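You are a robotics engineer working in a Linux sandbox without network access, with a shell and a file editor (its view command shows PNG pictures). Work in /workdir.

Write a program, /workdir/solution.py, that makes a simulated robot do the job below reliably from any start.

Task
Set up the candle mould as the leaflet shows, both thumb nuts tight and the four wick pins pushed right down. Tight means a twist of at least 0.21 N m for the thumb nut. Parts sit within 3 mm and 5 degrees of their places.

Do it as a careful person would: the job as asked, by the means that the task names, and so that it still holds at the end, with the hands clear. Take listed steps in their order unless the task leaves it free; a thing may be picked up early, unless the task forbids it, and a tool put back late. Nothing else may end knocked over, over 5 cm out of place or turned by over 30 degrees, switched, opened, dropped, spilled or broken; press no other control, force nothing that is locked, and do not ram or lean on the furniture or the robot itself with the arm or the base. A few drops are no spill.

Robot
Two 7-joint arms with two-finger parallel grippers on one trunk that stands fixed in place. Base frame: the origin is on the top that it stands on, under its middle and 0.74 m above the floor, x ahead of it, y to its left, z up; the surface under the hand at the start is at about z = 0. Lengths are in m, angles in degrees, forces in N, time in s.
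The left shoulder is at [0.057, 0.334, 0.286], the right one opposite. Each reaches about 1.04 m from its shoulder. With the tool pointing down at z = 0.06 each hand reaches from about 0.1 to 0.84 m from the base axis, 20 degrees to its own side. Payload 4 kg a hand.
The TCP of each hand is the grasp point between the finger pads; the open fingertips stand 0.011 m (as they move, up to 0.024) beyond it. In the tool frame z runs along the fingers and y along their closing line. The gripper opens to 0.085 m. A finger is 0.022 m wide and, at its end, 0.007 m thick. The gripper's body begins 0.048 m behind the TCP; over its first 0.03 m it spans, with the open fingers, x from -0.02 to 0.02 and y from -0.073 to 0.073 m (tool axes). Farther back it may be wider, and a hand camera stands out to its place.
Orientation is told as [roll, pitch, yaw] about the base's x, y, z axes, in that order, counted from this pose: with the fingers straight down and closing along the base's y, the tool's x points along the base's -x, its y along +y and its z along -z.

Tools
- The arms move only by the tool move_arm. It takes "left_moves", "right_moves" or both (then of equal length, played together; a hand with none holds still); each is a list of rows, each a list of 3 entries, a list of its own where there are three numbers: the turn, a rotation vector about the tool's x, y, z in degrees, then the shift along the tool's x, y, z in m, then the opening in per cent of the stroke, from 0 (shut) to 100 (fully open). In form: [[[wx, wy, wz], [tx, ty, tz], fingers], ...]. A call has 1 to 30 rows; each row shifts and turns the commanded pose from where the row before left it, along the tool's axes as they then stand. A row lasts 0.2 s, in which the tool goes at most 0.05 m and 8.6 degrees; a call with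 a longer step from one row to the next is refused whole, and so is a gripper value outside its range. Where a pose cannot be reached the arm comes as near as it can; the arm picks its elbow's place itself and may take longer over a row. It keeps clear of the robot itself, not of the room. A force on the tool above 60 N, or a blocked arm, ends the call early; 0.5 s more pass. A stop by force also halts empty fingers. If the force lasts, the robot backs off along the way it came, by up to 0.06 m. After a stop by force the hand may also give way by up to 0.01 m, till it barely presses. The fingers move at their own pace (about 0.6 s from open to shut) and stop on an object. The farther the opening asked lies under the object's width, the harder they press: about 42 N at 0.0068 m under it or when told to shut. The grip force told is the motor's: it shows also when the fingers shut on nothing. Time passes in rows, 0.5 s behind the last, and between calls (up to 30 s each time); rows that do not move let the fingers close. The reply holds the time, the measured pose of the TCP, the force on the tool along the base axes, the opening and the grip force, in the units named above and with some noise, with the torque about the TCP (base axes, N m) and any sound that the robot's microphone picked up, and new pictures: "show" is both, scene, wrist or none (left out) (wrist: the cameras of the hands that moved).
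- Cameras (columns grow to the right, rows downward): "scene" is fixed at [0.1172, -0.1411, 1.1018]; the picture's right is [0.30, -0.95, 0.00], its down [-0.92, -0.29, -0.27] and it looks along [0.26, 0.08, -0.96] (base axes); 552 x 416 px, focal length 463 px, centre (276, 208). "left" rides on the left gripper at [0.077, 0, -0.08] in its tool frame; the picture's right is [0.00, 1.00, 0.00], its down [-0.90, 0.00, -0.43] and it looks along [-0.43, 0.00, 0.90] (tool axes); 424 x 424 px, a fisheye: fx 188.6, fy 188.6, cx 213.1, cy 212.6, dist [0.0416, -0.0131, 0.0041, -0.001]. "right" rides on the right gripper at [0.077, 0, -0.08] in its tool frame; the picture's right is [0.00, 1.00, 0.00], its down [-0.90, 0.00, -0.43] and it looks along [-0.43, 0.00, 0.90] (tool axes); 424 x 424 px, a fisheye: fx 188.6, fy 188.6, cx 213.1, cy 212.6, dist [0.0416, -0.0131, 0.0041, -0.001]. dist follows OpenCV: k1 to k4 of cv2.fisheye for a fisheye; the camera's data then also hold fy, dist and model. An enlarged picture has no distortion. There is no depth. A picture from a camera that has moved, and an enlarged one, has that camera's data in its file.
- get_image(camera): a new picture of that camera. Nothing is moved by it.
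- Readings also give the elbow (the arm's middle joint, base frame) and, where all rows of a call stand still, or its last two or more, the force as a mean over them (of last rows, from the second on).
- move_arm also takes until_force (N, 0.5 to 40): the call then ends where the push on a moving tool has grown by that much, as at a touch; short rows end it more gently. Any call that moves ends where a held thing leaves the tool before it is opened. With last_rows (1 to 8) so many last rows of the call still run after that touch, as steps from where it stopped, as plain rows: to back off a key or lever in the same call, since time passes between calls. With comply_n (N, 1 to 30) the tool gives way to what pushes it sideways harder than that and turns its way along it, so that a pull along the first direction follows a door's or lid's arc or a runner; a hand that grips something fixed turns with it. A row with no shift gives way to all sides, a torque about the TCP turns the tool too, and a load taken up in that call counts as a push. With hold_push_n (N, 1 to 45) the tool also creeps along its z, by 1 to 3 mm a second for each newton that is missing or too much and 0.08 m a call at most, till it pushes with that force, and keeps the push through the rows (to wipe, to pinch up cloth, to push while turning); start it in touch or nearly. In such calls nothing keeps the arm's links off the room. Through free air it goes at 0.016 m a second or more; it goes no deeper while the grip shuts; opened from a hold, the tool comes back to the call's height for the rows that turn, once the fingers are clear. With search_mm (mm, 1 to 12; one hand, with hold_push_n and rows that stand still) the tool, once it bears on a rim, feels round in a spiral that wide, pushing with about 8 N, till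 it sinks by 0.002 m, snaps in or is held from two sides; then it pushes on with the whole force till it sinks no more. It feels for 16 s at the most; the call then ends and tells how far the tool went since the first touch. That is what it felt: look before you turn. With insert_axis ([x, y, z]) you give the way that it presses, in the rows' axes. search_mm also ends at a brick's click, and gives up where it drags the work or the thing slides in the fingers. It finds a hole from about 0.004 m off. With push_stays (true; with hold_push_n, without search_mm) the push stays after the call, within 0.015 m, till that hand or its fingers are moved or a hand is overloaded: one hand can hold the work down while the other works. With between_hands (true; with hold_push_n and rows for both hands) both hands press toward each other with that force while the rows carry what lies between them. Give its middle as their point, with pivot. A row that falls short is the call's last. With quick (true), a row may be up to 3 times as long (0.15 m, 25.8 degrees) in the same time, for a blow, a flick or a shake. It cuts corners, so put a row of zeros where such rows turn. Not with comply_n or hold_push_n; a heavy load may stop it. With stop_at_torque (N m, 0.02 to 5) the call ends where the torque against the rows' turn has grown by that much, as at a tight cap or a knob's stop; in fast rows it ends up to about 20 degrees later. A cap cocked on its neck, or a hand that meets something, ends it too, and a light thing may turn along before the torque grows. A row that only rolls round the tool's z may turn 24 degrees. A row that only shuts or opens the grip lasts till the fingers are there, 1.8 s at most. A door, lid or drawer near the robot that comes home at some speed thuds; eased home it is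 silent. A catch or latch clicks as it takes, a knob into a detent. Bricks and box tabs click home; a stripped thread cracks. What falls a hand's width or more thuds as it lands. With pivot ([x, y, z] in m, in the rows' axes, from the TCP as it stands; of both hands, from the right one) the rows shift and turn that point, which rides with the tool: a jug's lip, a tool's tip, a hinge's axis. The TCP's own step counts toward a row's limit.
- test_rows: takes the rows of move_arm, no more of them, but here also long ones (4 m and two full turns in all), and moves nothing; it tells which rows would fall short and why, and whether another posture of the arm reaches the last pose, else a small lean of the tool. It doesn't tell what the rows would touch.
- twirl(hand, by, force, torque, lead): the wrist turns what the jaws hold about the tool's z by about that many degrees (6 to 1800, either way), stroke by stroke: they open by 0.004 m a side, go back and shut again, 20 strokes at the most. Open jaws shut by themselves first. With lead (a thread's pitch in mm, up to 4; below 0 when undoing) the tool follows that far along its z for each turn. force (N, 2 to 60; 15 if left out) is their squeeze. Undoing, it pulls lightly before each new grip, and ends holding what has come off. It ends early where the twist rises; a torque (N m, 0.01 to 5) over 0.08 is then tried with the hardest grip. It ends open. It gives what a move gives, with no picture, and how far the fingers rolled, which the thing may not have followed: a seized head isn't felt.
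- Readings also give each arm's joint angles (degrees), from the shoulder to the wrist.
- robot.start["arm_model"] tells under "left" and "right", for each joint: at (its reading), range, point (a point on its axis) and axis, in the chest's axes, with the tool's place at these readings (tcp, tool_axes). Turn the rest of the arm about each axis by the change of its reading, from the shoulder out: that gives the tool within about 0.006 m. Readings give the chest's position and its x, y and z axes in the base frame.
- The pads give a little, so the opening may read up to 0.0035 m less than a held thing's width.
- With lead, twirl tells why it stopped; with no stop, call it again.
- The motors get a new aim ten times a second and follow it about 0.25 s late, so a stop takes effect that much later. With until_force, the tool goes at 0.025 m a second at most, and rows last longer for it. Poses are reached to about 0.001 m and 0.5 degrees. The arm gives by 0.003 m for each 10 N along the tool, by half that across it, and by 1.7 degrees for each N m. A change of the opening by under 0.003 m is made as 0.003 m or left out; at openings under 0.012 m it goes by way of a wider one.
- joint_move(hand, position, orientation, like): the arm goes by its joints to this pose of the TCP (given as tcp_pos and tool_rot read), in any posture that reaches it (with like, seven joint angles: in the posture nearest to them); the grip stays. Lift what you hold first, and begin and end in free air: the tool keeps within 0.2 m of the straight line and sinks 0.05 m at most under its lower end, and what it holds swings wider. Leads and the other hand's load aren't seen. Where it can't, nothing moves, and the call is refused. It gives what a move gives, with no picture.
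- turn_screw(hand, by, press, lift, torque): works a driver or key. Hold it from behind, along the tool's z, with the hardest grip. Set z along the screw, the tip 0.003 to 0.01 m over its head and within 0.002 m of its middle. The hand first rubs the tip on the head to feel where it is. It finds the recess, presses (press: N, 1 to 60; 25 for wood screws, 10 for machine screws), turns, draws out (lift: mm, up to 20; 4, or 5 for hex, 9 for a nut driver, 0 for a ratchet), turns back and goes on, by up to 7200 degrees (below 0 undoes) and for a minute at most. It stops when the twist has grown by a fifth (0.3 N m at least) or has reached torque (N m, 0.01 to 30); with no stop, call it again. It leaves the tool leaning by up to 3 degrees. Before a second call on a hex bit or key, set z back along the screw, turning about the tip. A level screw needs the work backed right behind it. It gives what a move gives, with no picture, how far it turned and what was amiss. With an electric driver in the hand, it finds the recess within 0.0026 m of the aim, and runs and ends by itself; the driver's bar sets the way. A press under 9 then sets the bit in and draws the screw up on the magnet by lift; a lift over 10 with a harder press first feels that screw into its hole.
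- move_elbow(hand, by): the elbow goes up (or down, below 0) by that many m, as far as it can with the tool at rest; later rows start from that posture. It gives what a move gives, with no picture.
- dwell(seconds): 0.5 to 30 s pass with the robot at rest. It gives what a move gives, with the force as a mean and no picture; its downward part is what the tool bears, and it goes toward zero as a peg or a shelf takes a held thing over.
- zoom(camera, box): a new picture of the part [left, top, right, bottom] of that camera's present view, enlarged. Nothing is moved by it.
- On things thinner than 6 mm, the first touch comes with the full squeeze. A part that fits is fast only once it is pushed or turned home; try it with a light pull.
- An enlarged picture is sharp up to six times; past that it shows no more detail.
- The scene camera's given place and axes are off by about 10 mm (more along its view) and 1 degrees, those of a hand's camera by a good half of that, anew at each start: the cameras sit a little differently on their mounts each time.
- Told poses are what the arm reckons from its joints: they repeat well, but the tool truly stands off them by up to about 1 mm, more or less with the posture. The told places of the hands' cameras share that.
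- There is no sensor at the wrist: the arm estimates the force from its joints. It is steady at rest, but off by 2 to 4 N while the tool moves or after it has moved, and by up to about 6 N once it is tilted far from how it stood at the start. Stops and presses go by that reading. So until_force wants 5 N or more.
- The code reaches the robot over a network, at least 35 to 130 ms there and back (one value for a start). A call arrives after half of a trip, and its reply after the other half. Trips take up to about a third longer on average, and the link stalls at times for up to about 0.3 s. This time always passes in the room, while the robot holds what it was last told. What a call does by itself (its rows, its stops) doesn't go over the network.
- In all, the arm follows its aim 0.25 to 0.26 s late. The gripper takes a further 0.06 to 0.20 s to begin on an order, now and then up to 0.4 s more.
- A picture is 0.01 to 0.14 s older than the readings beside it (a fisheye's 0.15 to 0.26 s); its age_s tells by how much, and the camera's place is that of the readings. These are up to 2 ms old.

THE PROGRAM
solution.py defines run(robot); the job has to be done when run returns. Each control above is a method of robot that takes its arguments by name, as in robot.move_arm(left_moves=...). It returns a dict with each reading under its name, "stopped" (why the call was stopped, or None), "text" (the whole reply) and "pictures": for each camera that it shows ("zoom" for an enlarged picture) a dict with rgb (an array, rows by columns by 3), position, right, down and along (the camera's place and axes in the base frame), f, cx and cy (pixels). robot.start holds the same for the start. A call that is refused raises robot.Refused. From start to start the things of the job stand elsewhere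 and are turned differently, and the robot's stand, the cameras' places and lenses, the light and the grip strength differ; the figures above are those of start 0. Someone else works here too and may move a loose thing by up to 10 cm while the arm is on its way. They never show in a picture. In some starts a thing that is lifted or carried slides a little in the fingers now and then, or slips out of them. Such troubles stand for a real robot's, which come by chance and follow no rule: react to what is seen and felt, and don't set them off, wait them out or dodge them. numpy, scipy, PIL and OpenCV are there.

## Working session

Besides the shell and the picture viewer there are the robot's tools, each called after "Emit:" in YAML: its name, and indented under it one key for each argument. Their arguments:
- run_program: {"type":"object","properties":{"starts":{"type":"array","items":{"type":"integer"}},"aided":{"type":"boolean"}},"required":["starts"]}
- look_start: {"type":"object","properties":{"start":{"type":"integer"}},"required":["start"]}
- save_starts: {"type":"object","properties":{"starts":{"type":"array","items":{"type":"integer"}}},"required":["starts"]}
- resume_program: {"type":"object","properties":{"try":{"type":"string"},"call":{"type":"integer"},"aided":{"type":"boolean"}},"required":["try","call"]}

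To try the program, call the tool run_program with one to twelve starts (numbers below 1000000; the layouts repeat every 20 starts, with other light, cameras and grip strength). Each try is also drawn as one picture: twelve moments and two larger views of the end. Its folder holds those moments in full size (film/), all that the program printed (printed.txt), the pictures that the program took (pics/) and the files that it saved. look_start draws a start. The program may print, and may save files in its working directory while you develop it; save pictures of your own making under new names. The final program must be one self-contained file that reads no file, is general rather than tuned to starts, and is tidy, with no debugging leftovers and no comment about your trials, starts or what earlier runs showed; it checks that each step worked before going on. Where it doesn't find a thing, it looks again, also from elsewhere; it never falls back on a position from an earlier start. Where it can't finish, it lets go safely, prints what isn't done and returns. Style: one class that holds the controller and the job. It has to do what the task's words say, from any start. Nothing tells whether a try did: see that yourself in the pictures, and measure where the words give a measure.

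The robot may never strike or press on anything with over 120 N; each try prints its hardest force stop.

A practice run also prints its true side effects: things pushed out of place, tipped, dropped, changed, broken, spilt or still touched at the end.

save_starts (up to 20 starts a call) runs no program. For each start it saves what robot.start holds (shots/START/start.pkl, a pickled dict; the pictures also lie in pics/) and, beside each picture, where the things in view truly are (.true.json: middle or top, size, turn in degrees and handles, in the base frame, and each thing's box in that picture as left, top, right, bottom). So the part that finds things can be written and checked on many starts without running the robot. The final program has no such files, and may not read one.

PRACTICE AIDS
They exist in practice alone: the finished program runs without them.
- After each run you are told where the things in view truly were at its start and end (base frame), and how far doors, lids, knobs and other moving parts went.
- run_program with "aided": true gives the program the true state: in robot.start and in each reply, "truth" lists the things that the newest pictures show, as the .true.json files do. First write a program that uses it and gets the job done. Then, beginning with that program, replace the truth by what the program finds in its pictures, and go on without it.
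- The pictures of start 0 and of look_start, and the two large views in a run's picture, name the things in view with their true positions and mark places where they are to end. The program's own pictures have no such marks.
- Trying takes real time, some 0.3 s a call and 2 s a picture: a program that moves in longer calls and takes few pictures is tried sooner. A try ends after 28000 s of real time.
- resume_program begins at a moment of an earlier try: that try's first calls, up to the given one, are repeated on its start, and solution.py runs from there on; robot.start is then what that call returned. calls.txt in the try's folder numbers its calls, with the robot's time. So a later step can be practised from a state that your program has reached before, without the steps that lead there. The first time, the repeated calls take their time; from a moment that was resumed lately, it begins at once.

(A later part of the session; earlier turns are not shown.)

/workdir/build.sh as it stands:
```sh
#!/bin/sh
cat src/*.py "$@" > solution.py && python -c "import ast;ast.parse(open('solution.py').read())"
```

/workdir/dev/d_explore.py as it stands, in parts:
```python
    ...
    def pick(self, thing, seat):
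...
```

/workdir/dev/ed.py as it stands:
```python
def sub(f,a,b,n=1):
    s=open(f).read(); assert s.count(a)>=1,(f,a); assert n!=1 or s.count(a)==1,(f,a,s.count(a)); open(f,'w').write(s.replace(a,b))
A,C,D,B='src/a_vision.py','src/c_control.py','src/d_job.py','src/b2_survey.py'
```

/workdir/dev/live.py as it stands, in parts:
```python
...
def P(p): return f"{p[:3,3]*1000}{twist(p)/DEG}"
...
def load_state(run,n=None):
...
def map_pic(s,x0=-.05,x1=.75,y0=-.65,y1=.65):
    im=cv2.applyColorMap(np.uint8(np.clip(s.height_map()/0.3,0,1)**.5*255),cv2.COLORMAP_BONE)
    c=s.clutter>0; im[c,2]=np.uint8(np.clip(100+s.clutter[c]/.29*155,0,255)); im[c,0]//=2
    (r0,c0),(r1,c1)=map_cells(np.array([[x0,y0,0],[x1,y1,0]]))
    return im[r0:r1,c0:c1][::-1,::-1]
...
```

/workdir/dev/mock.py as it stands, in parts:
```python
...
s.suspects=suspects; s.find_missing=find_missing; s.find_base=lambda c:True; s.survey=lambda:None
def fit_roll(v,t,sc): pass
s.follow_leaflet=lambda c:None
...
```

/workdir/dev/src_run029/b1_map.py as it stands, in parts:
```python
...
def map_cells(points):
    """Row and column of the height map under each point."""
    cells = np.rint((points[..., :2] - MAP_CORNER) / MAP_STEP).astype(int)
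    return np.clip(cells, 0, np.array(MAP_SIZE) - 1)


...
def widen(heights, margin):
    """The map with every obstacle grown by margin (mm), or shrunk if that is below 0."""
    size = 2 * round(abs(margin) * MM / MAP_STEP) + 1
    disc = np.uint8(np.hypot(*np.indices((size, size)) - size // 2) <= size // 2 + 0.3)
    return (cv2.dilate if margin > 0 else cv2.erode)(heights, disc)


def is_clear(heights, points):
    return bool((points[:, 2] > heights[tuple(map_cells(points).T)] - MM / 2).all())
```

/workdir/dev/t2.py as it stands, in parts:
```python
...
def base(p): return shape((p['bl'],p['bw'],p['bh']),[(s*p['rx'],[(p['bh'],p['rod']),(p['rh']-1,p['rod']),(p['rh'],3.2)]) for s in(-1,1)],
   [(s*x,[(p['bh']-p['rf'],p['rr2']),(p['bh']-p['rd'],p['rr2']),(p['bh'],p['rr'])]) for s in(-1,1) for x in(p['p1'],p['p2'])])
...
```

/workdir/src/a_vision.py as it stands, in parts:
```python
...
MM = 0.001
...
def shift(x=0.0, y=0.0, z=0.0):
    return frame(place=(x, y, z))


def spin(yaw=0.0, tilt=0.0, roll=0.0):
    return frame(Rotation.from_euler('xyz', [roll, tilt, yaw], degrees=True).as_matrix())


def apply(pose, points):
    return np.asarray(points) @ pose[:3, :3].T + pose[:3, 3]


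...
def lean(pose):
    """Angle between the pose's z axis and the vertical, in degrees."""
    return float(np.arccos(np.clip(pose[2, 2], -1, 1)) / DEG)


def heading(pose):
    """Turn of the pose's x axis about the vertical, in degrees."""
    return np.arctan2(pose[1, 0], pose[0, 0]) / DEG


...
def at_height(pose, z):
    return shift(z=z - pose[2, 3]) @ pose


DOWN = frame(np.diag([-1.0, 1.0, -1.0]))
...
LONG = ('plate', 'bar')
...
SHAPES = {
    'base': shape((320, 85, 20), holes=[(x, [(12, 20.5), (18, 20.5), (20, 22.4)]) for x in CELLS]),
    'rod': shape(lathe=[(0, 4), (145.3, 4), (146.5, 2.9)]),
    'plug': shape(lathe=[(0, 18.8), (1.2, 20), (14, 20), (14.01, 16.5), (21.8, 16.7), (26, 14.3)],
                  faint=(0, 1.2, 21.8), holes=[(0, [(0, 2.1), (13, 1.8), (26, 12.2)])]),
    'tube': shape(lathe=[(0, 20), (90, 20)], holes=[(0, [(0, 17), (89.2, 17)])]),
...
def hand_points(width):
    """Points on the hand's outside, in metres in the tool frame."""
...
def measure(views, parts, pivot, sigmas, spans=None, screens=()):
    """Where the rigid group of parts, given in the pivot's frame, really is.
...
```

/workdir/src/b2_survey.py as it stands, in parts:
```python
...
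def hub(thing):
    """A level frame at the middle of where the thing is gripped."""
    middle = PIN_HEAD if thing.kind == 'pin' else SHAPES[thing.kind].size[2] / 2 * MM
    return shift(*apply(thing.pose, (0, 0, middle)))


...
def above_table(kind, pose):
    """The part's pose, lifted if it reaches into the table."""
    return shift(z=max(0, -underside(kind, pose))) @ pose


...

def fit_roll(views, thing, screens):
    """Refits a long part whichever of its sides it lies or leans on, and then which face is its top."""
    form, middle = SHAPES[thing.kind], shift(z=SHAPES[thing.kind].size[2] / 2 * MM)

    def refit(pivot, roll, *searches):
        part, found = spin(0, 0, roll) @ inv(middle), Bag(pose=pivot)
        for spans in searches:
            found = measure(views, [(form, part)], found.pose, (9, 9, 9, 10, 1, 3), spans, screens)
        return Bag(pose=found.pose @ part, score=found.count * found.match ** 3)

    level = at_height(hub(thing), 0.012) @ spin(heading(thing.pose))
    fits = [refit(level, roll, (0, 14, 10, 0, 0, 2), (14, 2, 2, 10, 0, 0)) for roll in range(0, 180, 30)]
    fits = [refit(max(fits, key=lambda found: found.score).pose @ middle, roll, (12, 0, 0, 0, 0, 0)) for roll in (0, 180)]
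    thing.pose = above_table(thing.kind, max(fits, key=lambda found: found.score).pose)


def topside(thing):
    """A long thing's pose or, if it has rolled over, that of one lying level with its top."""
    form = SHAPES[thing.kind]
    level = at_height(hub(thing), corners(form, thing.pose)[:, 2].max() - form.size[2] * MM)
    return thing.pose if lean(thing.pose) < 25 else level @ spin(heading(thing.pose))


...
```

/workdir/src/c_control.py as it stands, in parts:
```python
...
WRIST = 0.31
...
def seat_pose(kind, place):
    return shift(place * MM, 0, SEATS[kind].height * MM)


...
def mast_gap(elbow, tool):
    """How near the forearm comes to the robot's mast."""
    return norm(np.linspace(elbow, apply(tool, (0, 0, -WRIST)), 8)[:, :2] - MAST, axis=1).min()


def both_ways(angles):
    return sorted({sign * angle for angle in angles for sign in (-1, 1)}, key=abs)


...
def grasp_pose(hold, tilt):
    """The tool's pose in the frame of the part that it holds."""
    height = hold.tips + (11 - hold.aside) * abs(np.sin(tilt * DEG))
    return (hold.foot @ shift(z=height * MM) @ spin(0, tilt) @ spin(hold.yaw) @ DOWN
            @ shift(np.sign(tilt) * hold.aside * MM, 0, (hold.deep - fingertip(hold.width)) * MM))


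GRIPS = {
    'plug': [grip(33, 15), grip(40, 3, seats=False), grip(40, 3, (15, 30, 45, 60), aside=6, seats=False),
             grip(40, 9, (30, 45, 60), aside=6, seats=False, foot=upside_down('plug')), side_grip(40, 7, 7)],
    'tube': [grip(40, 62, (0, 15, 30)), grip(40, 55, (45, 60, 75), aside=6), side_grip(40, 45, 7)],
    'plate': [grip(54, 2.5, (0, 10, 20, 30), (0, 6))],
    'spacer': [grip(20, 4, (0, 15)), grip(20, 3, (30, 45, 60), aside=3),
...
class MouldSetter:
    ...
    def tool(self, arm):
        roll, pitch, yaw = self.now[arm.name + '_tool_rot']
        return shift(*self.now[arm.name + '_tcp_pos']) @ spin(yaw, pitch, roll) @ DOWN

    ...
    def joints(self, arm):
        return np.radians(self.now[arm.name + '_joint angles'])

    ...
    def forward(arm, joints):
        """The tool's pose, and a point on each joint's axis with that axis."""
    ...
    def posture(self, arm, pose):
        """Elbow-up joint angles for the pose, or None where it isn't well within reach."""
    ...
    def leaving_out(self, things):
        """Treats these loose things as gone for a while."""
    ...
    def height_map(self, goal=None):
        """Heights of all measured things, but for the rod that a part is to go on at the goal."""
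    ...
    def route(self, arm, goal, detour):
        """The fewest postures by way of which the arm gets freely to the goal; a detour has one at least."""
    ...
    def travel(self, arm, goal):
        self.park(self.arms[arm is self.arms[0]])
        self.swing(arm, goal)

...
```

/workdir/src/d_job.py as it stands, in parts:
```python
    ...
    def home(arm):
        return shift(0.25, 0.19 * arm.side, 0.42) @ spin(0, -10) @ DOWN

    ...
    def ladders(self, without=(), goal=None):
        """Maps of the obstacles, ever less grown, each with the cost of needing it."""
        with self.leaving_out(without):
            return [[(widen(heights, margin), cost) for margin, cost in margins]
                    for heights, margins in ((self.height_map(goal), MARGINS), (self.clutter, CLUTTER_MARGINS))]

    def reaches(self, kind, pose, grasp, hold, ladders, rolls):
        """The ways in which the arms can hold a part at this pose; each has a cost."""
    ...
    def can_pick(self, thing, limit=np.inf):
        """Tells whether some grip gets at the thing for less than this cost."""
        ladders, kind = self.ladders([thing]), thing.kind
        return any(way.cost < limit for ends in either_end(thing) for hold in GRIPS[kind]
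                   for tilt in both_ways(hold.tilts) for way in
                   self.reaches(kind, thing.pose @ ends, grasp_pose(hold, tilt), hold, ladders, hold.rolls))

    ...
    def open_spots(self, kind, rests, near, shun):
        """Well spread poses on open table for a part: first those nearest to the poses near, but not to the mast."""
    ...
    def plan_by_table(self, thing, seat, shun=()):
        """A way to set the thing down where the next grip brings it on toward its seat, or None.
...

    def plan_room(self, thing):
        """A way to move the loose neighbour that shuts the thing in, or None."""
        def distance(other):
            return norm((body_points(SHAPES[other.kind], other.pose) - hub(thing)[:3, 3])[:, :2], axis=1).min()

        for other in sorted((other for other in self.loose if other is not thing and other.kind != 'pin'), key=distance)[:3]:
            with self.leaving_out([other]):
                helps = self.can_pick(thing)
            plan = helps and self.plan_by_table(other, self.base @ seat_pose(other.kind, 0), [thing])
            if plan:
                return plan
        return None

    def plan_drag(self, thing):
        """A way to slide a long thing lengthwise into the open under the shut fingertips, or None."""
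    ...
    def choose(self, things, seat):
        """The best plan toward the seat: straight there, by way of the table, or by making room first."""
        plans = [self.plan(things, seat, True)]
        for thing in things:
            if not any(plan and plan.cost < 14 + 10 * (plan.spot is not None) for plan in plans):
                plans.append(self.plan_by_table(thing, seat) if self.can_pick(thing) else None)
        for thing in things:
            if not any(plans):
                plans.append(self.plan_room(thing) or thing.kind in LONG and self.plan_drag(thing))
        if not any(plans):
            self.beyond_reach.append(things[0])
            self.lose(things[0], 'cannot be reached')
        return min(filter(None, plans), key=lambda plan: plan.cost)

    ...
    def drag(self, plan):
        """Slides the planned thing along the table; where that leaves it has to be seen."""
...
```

```bash
cd /workdir && cat > /tmp/e.py <<'EOF'
exec(open('dev/ed.py').read())
s=open(B).read(); a=s.index('def fit_roll('); b=s.index('def topside(')
s=s[:a]+'''def fit_roll(views, thing, screens):
    """Refits a long part that is alike on both faces, however far it has rolled over."""
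    form, fits = SHAPES[thing.kind], []
    for roll in range(-90, 91, 30):
        part = spin(0, 0, roll) @ shift(z=-form.size[2] / 2 * MM)
        found = Bag(pose=at_height(hub(thing), 0.012) @ spin(heading(thing.pose)))
        for spans in ((0, 14, 10, 0, 0, 2), (14, 2, 2, 10, 0, 0)):
            found = measure(views, [(form, part)], found.pose, (9, 9, 9, 10, 1, 3), spans, screens)
        fits.append((found.count * found.match ** 3, found.pose @ part))
    thing.pose = above_table(thing.kind, max(fits, key=lambda pair: pair[0])[1])


'''+s[b:]
open(B,'w').write(s)
sub(D,'''    def plan_room(self, thing):''','''    def plan_room(self, thing, seat):''')
sub(D,'''                helps = self.can_pick(thing)
            plan = helps''','''                helps = self.can_pick(thing) and (self.plan([thing], seat, True) or self.plan_by_table(thing, seat))
            plan = helps''')
sub(D,'self.plan_room(thing) or','self.plan_room(thing, seat) or')
EOF
python /tmp/e.py; cat > /tmp/t6.py <<'EOF'
exec(open('/workdir/dev/live.py').read())
s=load_state('031_start294'); s.beyond_reach=[]
t=[t for t in s.loose if t.kind=='bar'][0]; seat=s.base@seat_pose('bar',0); print(P(t.pose),P(s.base))
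lad=s.ladders([t])
for hold in GRIPS['bar'][:1]:
    for tilt in both_ways(hold.tilts): print(tilt,[(w.arm.name[0],round(w.cost)) for w in s.reaches('bar',t.pose,grasp_pose(hold,tilt),hold,lad,hold.rolls)],'| seat',[(w.arm.name[0],round(w.cost)) for w in s.reaches('bar',seat,grasp_pose(hold,tilt),hold,s.ladders([t],seat),(0,))])
spots=s.open_spots('bar',[spin(y) for y in (90,45,135,0)],(seat,t.pose),()); print(len(spots))
for sp in spots:
    with s.leaving_out([t]): on=s.plan([Bag(kind='bar',pose=sp)],seat,True)
    p=s.plan([t],sp,False)
    print(P(sp),on and (on.arm.name,round(on.pick.cost)),p and (p.arm.name,round(p.cost)))
cv2.imwrite('v/a.png',cv2.resize(map_pic(s),None,fx=1.5,fy=1.5))
EOF
python /tmp/t6.py
```

```text
[ 182.2 -388.7    0.1][-0.5 -0.5 92.3] [386.4 -50.3   0. ][-0.   0.  85.8]
0 [] | seat [('l', 0), ('r', 0), ('l', 0), ('r', 0)]
10 [('l', 5)] | seat [('l', 0), ('r', 0), ('l', 0), ('r', 0)]
-10 [] | seat [('l', 0), ('r', 0), ('l', 0), ('r', 0)]
-20 [] | seat [('l', 0), ('r', 0), ('l', 0), ('r', 0)]
20 [] | seat [('l', 0), ('r', 0), ('l', 0), ('r', 0)]
2
[435.6 408.1   0. ][ 0.   0.  -0.2] ('left', 0) ('left', 9)
[515.6 407.9   0. ][ 0.   0.  -0.2] ('left', 0) ('left', 9)
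```

View /workdir/v/a.png

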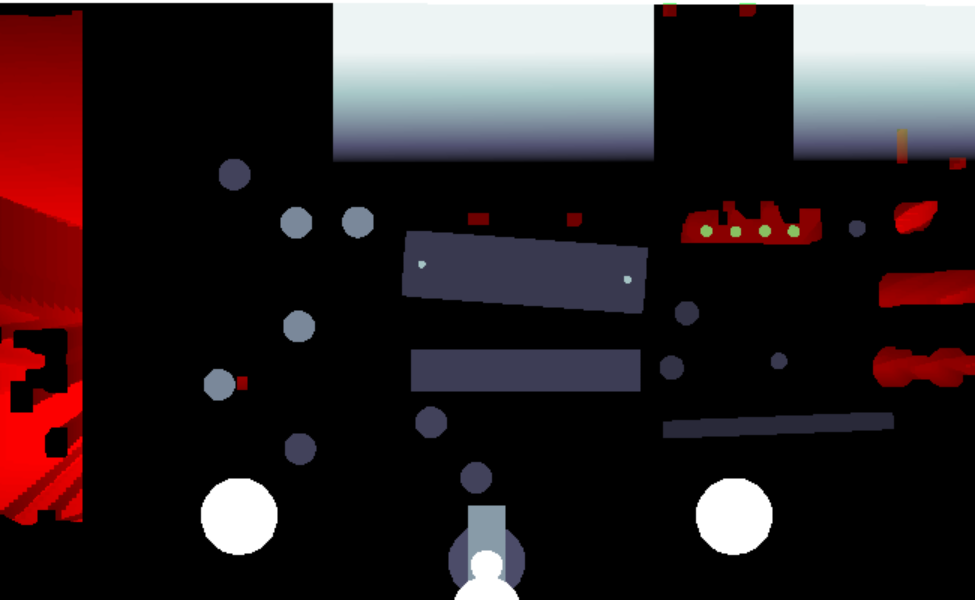

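```bash
cd /workdir && cat > /tmp/e.py <<'EOF'
exec(open('dev/ed.py').read())
sub(D,'''                plans.append(self.plan_room(thing, seat) or thing.kind in LONG and self.plan_drag(thing))
''','''                plans.append(self.plan_room(thing, seat))
            if thing.kind in LONG and not any(plan and plan.cost < 35 for plan in plans):
                plans.append(self.plan_drag(thing))
''')
sub(D,'''"""The best plan toward the seat: straight there, by way of the table, or by making room first."""''','''"""The best plan toward the seat: straight there, by way of the table, after making room, or after a drag."""''')
EOF
python /tmp/e.py; cat > /tmp/t6.py <<'EOF'
exec(open('/workdir/dev/live.py').read())
def pl(p): return p and (f"{p.arm.name} DRAG cost {p.cost:.1f} {P(p.pick.tool)} by {p.slide[:3,3]*1000}" if p.hold is None else f"{p.arm.name} cost {p.cost:.1f} pick {p.pick.cost:.1f} put {p.put.cost:.1f} w{p.hold.width} tilt {p.tilt} toollean {lean(p.pick.tool@DOWN):.0f}/{lean(p.put.tool@DOWN):.0f}"+(f" SPOT {p.spot[:3,3]*1000} lean {lean(p.spot):.0f}" if p.spot is not None else ''))
s=load_state('031_start294'); s.beyond_reach=[]
t=[t for t in s.loose if t.kind=='bar'][0]; seat=s.base@seat_pose('bar',0)
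for k in range(9):
    t0=time.process_time(); p=s.choose([t],seat); print(pl(p),f'{time.process_time()-t0:.0f}s')
    if p.hold is None: t.pose=p.slide@t.pose
    else: s.failed.append((p.arm,p.pick.tool))
EOF
python /tmp/t6.py; grep -a -B3 -A12 "^DROPPED" runs/031_start299/log.txt | cut -c1-170
```

```text
left cost 9.0 pick 5.0 put 0.0 w20 tilt 10 toollean 10/10 0s
left cost 19.0 pick 15.0 put 0.0 w20 tilt 10 toollean 10/10 2s
left cost 29.0 pick 25.0 put 0.0 w20 tilt 10 toollean 10/10 2s
left DRAG cost 10.8 [ 183.7 -263.5   37.9][-129.5  124.4   -0.7] by [ -4.8 119.9   0. ] 7s
left cost 2.9 pick 1.0 put 0.0 w20 tilt 0 toollean 1/0 0s
left cost 11.5 pick 5.0 put 0.0 w20 tilt -20 toollean 20/20 0s
left cost 15.9 pick 14.0 put 0.0 w20 tilt 0 toollean 1/0 2s
left cost 24.5 pick 18.0 put 0.0 w20 tilt -20 toollean 20/20 2s
left cost 28.9 pick 27.0 put 0.0 w20 tilt 0 toollean 1/0 2s
      #82 t140 move_ l until=9 [244.5 229.8 173.8] [-49.8   0.1 134.7] F[-1.6 -0.5 -4. ] T[ -6 -12  -8] w20.0 g26 
      #83 t142 move_ l  [244.4 229.8 173.8] [-50.2   0.4 134.7] F[-1.7 -0.4  0.5] T[  1 -27 -14] w60.0 g0  heard: thud
      #84 t143 move_ l  [221.9 208.4 199.8] [-50.3   0.1 134.6] F[-2.3 -0.5  0.9] T[  3 -18 -17] w60.0 g0 
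DROPPED -50 [258.  243.1 157.2]
      #86 t146 move_ l  [222.5 208.7 219.6] [-50.2   0.2 134.6] F[-2.3  0.   0.6] T[  1 -23  -9] w59.6 g0 
      #87 t147 move_ l  [222.2 208.5 229.3] [-50.2   0.2 134.6] F[-2.5  0.  -0.6] T[  6 -42 -19] w59.6 g0 
!! travel: RuntimeError there is no free way for the left arm
!! go_over: RuntimeError there is no free way for the left arm
Traceback (most recent call last):
  File "solution.py", line 2336, in run
    try: job(s)
         ~~~^^^
  File "solution.py", line 2371, in job
    log('DROPPED',roll,pose[:3,3]*1000); s.rise(arm); s.go_over(spots[k]); T0=truth(s,'dropped'); near=shift(*tool[:2,3],.012)
                                                      ~~~~~~~~~^^^^^^^^^^
  File "solution.py", line 2276, in g
```

```bash
cd /workdir && cat > /tmp/t7.py <<'EOF'
exec(open('/workdir/dev/live.py').read())
s=load_state('031_start299'); a=s.arms[0]
j=s.joints(a); print(np.degrees(j),'posture',s.posture(a,s.tool(a)) is not None and np.degrees(s.posture(a,s.tool(a))))
pose,chain,_=s.forward(a,j); print('mast gap',mast_gap(chain[3],pose),chain[3],apply(pose,(0,0,-WRIST)))
pts=apply(pose,hand_points(60)); H=s.height_map()
for m in (14,4,2,-6): print(m,is_clear(widen(H,m),pts),is_clear(widen(s.clutter,{14:14,4:4,2:-16,-6:-40}[m]),pts))
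g=widen(H,-6); bad=pts[g[tuple(map_cells(pts).T)]>pts[:,2]]; print(bad[:5]*1000)
for goal in (s.home(a),shift(.258,.243,.225)@spin(135)@DOWN):
    try: print([np.degrees(x).round() for x in s.route(a,goal,False)])
    except Trouble as e: print(e)
EOF
python /tmp/t7.py; cat src/b1_map.py
```

```text
[ 88.9  16.1  -2.9 130.7  33.8  77.  -67.7] posture [ 91.3  16.    0.  130.7  33.5  76.5 -67.1]
mast gap 0.11009041253810746 [0.1 0.2 0.7] [0.1 0.  0.4]
14 False True
4 False True
2 False True
-6 False True
[[  6.6   3.3 409.5]
 [  2.9   7.7 410.1]
 [ -0.3  12.3 411.2]
 [  4.2  12.6 415.4]
 [  6.1  -5.2 414.5]]
there is no free way for the left arm
[array([ 23.,  -7.,   0., 129.,   0.,  57.,  22.])]


# ------------------------------------------------------------- the workplace

MAP_CORNER, MAP_STEP, MAP_SIZE = np.array([-0.45, -1.0]), 0.002, (750, 1050)


def map_cells(points):
    """Row and column of the height map under each point."""
    cells = np.rint((points[..., :2] - MAP_CORNER) / MAP_STEP).astype(int)
    return np.clip(cells, 0, np.array(MAP_SIZE) - 1)


def raise_map(heights, points, top):
    """Raises the map to top within the points' outline."""
    cells = map_cells(points)
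    low, high = cells.min(0), cells.max(0) + 1
    mask = np.zeros(high - low, np.uint8)
    cv2.fillConvexPoly(mask, cv2.convexHull((cells - low)[:, ::-1].astype(np.int32)), 1)
    patch = heights[low[0]:high[0], low[1]:high[1]]
    np.maximum(patch, mask * np.float32(top), out=patch)


def body_points(form, pose):
    """Points along a shape's edges."""
    return apply(pose, np.vstack(form.edges)[::2, :3] * MM)


def widen(heights, margin):
    """The map with every obstacle grown by margin (mm), or shrunk if that is below 0."""
    size = 2 * round(abs(margin) * MM / MAP_STEP) + 1
    disc = np.uint8(np.hypot(*np.indices((size, size)) - size // 2) <= size // 2 + 0.3)
    return (cv2.dilate if margin > 0 else cv2.erode)(heights, disc)


def is_clear(heights, points):
    return bool((points[:, 2] > heights[tuple(map_cells(points).T)] - MM / 2).all())
```

```bash
cd /workdir && grep -a -c "^!! travel.*\(no free way\|refuses\)" runs/02[4-9]_*/log.txt | grep -v ":0"; echo; grep -a -h "^!! [a-z_]*: " runs/02[4678]_*/log.txt | grep -a "install\|look_ahead" | sed 's/^!! //' | sort | uniq -c | sort -rn | head -30
```

```text
runs/024_start205/log.txt:1
runs/026_start226/log.txt:3
runs/026_start228/log.txt:2
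runs/027_start246/log.txt:3
runs/027_start257/log.txt:1
runs/027_start277/log.txt:6
runs/028_start268/log.txt:2
runs/029_start288/log.txt:2

     42 install: RuntimeError the mould is not where it was
     14 install: RuntimeError no tube can be reached
     14 install: RuntimeError no bar can be reached
     13 install: RuntimeError no nut can be reached
     11 install: RuntimeError no plate is to be seen
     10 install: RuntimeError the plug has slipped out
      7 install: RuntimeError the right arm refuses the way
      7 install: RuntimeError the plug is not where it was
      5 install: RuntimeError the tube has slipped out
      5 install: RuntimeError the nut has slipped out
      4 install: RuntimeError the left arm refuses the way
      3 install: RuntimeError the plate has slipped out
      3 install: RuntimeError the pin sticks above its seat
      3 install: RuntimeError the bar has slipped out
      2 look_ahead: RuntimeError the bar has slipped out
      2 install: RuntimeError the spacer is not where it was
      2 install: RuntimeError the plug is not on its seat
      2 install: RuntimeError the plate is not where it was
      2 install: RuntimeError the hand cannot get at the plug
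      2 install: RuntimeError the hand cannot get at the bar
      2 install: RuntimeError the bar is not where it was
      1 install: RuntimeError the spacer has slipped out
      1 install: RuntimeError the plate sticks above its seat
      1 install: RuntimeError the plate is not on its seat
      1 install: RuntimeError the pin has slipped out
      1 install: RuntimeError the nut is not where it was
```

```bash
cd /workdir && for r in 027_start277 027_start246 026_start226; do echo == $r; grep -a "^!! travel\|choose\|=====\|^!! install" runs/$r/log.txt | grep -a -B2 -A3 "^!! travel" | cut -c1-150; done | head -90
```

```text
== 027_start277
  choose 0s left cost 2.9 pick 1.0 put 0.0 w33 tilt 0 plug at [524. 260.   0.] lean 0
!! install: RuntimeError the mould is not where it was
!! travel: RuntimeError there is no free way for the right arm
!! travel: RuntimeError the plug has slipped out
!! install: RuntimeError the plug has slipped out
  choose 4s left cost 9.1 pick 0.0 put 0.0 w40 tilt -15 plug at [293.6 315.3   0. ] lean 0 SPOT [454.1 340. ] lean 0
  choose 0s left cost 0.4 pick 0.0 put 0.0 w33 tilt 0 plug at [454.3 340.4   0. ] lean 0
--
  choose 0s left cost 1.5 pick 1.0 put 0.0 w40 tilt 0 tube at [ 74.9 -52.9   0. ] lean 0
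!! install: RuntimeError the mould is not where it was
!! travel: RuntimeError there is no free way for the right arm
  install 1s =========== tube 30 done at call 468, t 740, real 864 cpu 77
  choose 0s left cost 6.6 pick 0.0 put 0.0 w40 tilt -30 tube at [153.9 364.6   0. ] lean 0
!! travel: RuntimeError the tube has slipped out
!! install: RuntimeError the tube has slipped out
  choose 5s right cost 24.9 pick 0.0 put 2.0 w40 tilt 75 tube at [268.8 215.9  20. ] lean 90 SPOT [374.1 260. ] lean 0
  choose 0s left cost 1.5 pick 0.0 put 0.0 w40 tilt 0 tube at [374.2 261.1   0. ] lean 0
--
  choose 0s left cost 2.4 pick 1.0 put 1.0 w54 tilt 0 plate at [154.7   0.4   9.7] lean 1
!! install: RuntimeError the mould is not where it was
!! travel: RuntimeError there is no free way for the right arm
  install 1s =========== plate 0 done at call 632, t 1008, real 1191 cpu 98
  choose 0s right cost 2.4 pick 1.0 put 0.0 w20 tilt 0 spacer at [ 455.2 -360.1    0. ] lean 0
  install 1s =========== spacer -137.5 done at call 663, t 1062, real 1270 cpu 99
  choose 1s left cost 9.6 pick 1.0 put 0.0 w20 tilt -30 spacer at [ 229.7 -443.2    0. ] lean 0
!! install: RuntimeError the mould is not where it was
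!! travel: RuntimeError there is no free way for the right arm
!! travel: RuntimeError the spacer has slipped out
!! install: RuntimeError the spacer has slipped out
  choose 1s left cost 12.0 pick 0.0 put 2.0 w20 tilt 45 spacer at [390.9 511.5  10. ] lean 90
  install 3s =========== spacer 137.5 done at call 801, t 1268, real 1561 cpu 118
  choose 0s left cost 3.3 pick 0.0 put 2.0 w20 tilt 0 bar at [454.6 380.3   0. ] lean 0
!! install: RuntimeError the mould is not where it was
!! travel: RuntimeError there is no free way for the right arm
!! travel: RuntimeError the bar has slipped out
!! install: RuntimeError the bar has slipped out
  choose 2s left cost 42.8 pick 28.5 put 0.0 w20 tilt -20 bar at [231.7 565.3   5.5] lean 0 SPOT [254.1 339.9] lean 0
!! install: RuntimeError the hand cannot get at the bar
--
  choose 0s left cost 0.8 pick 0.0 put 0.0 w30 tilt 0 nut at [ 237.2 -217.2    0. ] lean 0
!! install: RuntimeError the mould is not where it was
!! travel: RuntimeError there is no free way for the right arm
  install 2s =========== nut 137.5 done at call 1079, t 2056, real 3886 cpu 152
  choose 1s right cost 1.5 pick 0.0 put 0.0 w14 tilt 0 pin at [ 342.3 -281.1    6. ] lean 0
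  install 2s =========== pin -90 done at call 1121, t 2116, real 3987 cpu 154
== 027_start246
  install 3s =========== plug -90 done at call 107, t 127, real 164 cpu 23
  choose 1s right cost 4.7 pick 2.5 put 0.0 w33 tilt 0 plug at [116.4 231.    0. ] lean 0
!! travel: RuntimeError the right arm refuses the way
!! install: RuntimeError the right arm refuses the way
  choose 1s right cost 7.4 pick 7.0 put 0.0 w33 tilt 0 plug at [116.4 231.    0. ] lean 0
!! travel: RuntimeError the right arm refuses the way
!! install: RuntimeError the right arm refuses the way
  choose 1s right cost 12.8 pick 12.5 put 0.0 w33 tilt 0 plug at [116.4 231.    0. ] lean 0
!! travel: RuntimeError the right arm refuses the way
!! install: RuntimeError the right arm refuses the way
  choose 5s right cost 9.5 pick 0.0 put 0.0 w40 tilt 15 plug at [274. 340.   0.] lean 0 SPOT [143.2 122.9] lean 0
  choose 1s right cost 0.2 pick 0.0 put 0.0 w33 tilt 0 plug at [143.3 123.6   0. ] lean 0
== 026_start226
  install 2s =========== plug -90 done at call 103, t 119, real 171 cpu 23
  choose 1s right cost 4.7 pick 2.5 put 0.0 w33 tilt 0 plug at [115.4 229.9   0. ] lean 0
!! travel: RuntimeError the right arm refuses the way
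!! install: RuntimeError the right arm refuses the way
  choose 1s right cost 5.3 pick 5.0 put 0.0 w33 tilt 0 plug at [115.4 229.9   0. ] lean 0
!! travel: RuntimeError the right arm refuses the way
!! install: RuntimeError the right arm refuses the way
  choose 1s right cost 12.8 pick 12.5 put 0.0 w33 tilt 0 plug at [115.4 229.9   0. ] lean 0
!! travel: RuntimeError the right arm refuses the way
!! install: RuntimeError the right arm refuses the way
  choose 5s left cost 14.6 pick 3.0 put 0.0 w40 tilt 15 plug at [274. 340.   0.] lean 0 SPOT [457.  444.6] lean 0
  choose 1s left cost 0.4 pick 0.0 put 0.0 w33 tilt 0 plug at [456.7 444.8   0. ] lean 0
```

```bash
cd /workdir && timeout 500 python dev/mock.py 019_start132 2 0.1 2>&1 | tail -4 | cut -c1-300; rm -rf dev/src_run032; cp -r src dev/src_run032; sh build.sh dev/tail.py dev/x_slip.py; df -h /workdir | tail -1
```

```text
 l5   l1   l2   r7   r0   r0   r1   l1   l6/-10   r1   l5/-15   l1   l1   Tl9/15nut[ 297.9 -328.5]   l0   r1   r0   r0   r1  
built 18 {'locate': 47, 'look_in_hand': 76, '<genexpr>': 52, 'inspect': 26}
/dev/vda        252G   22G   60G  27% /
```

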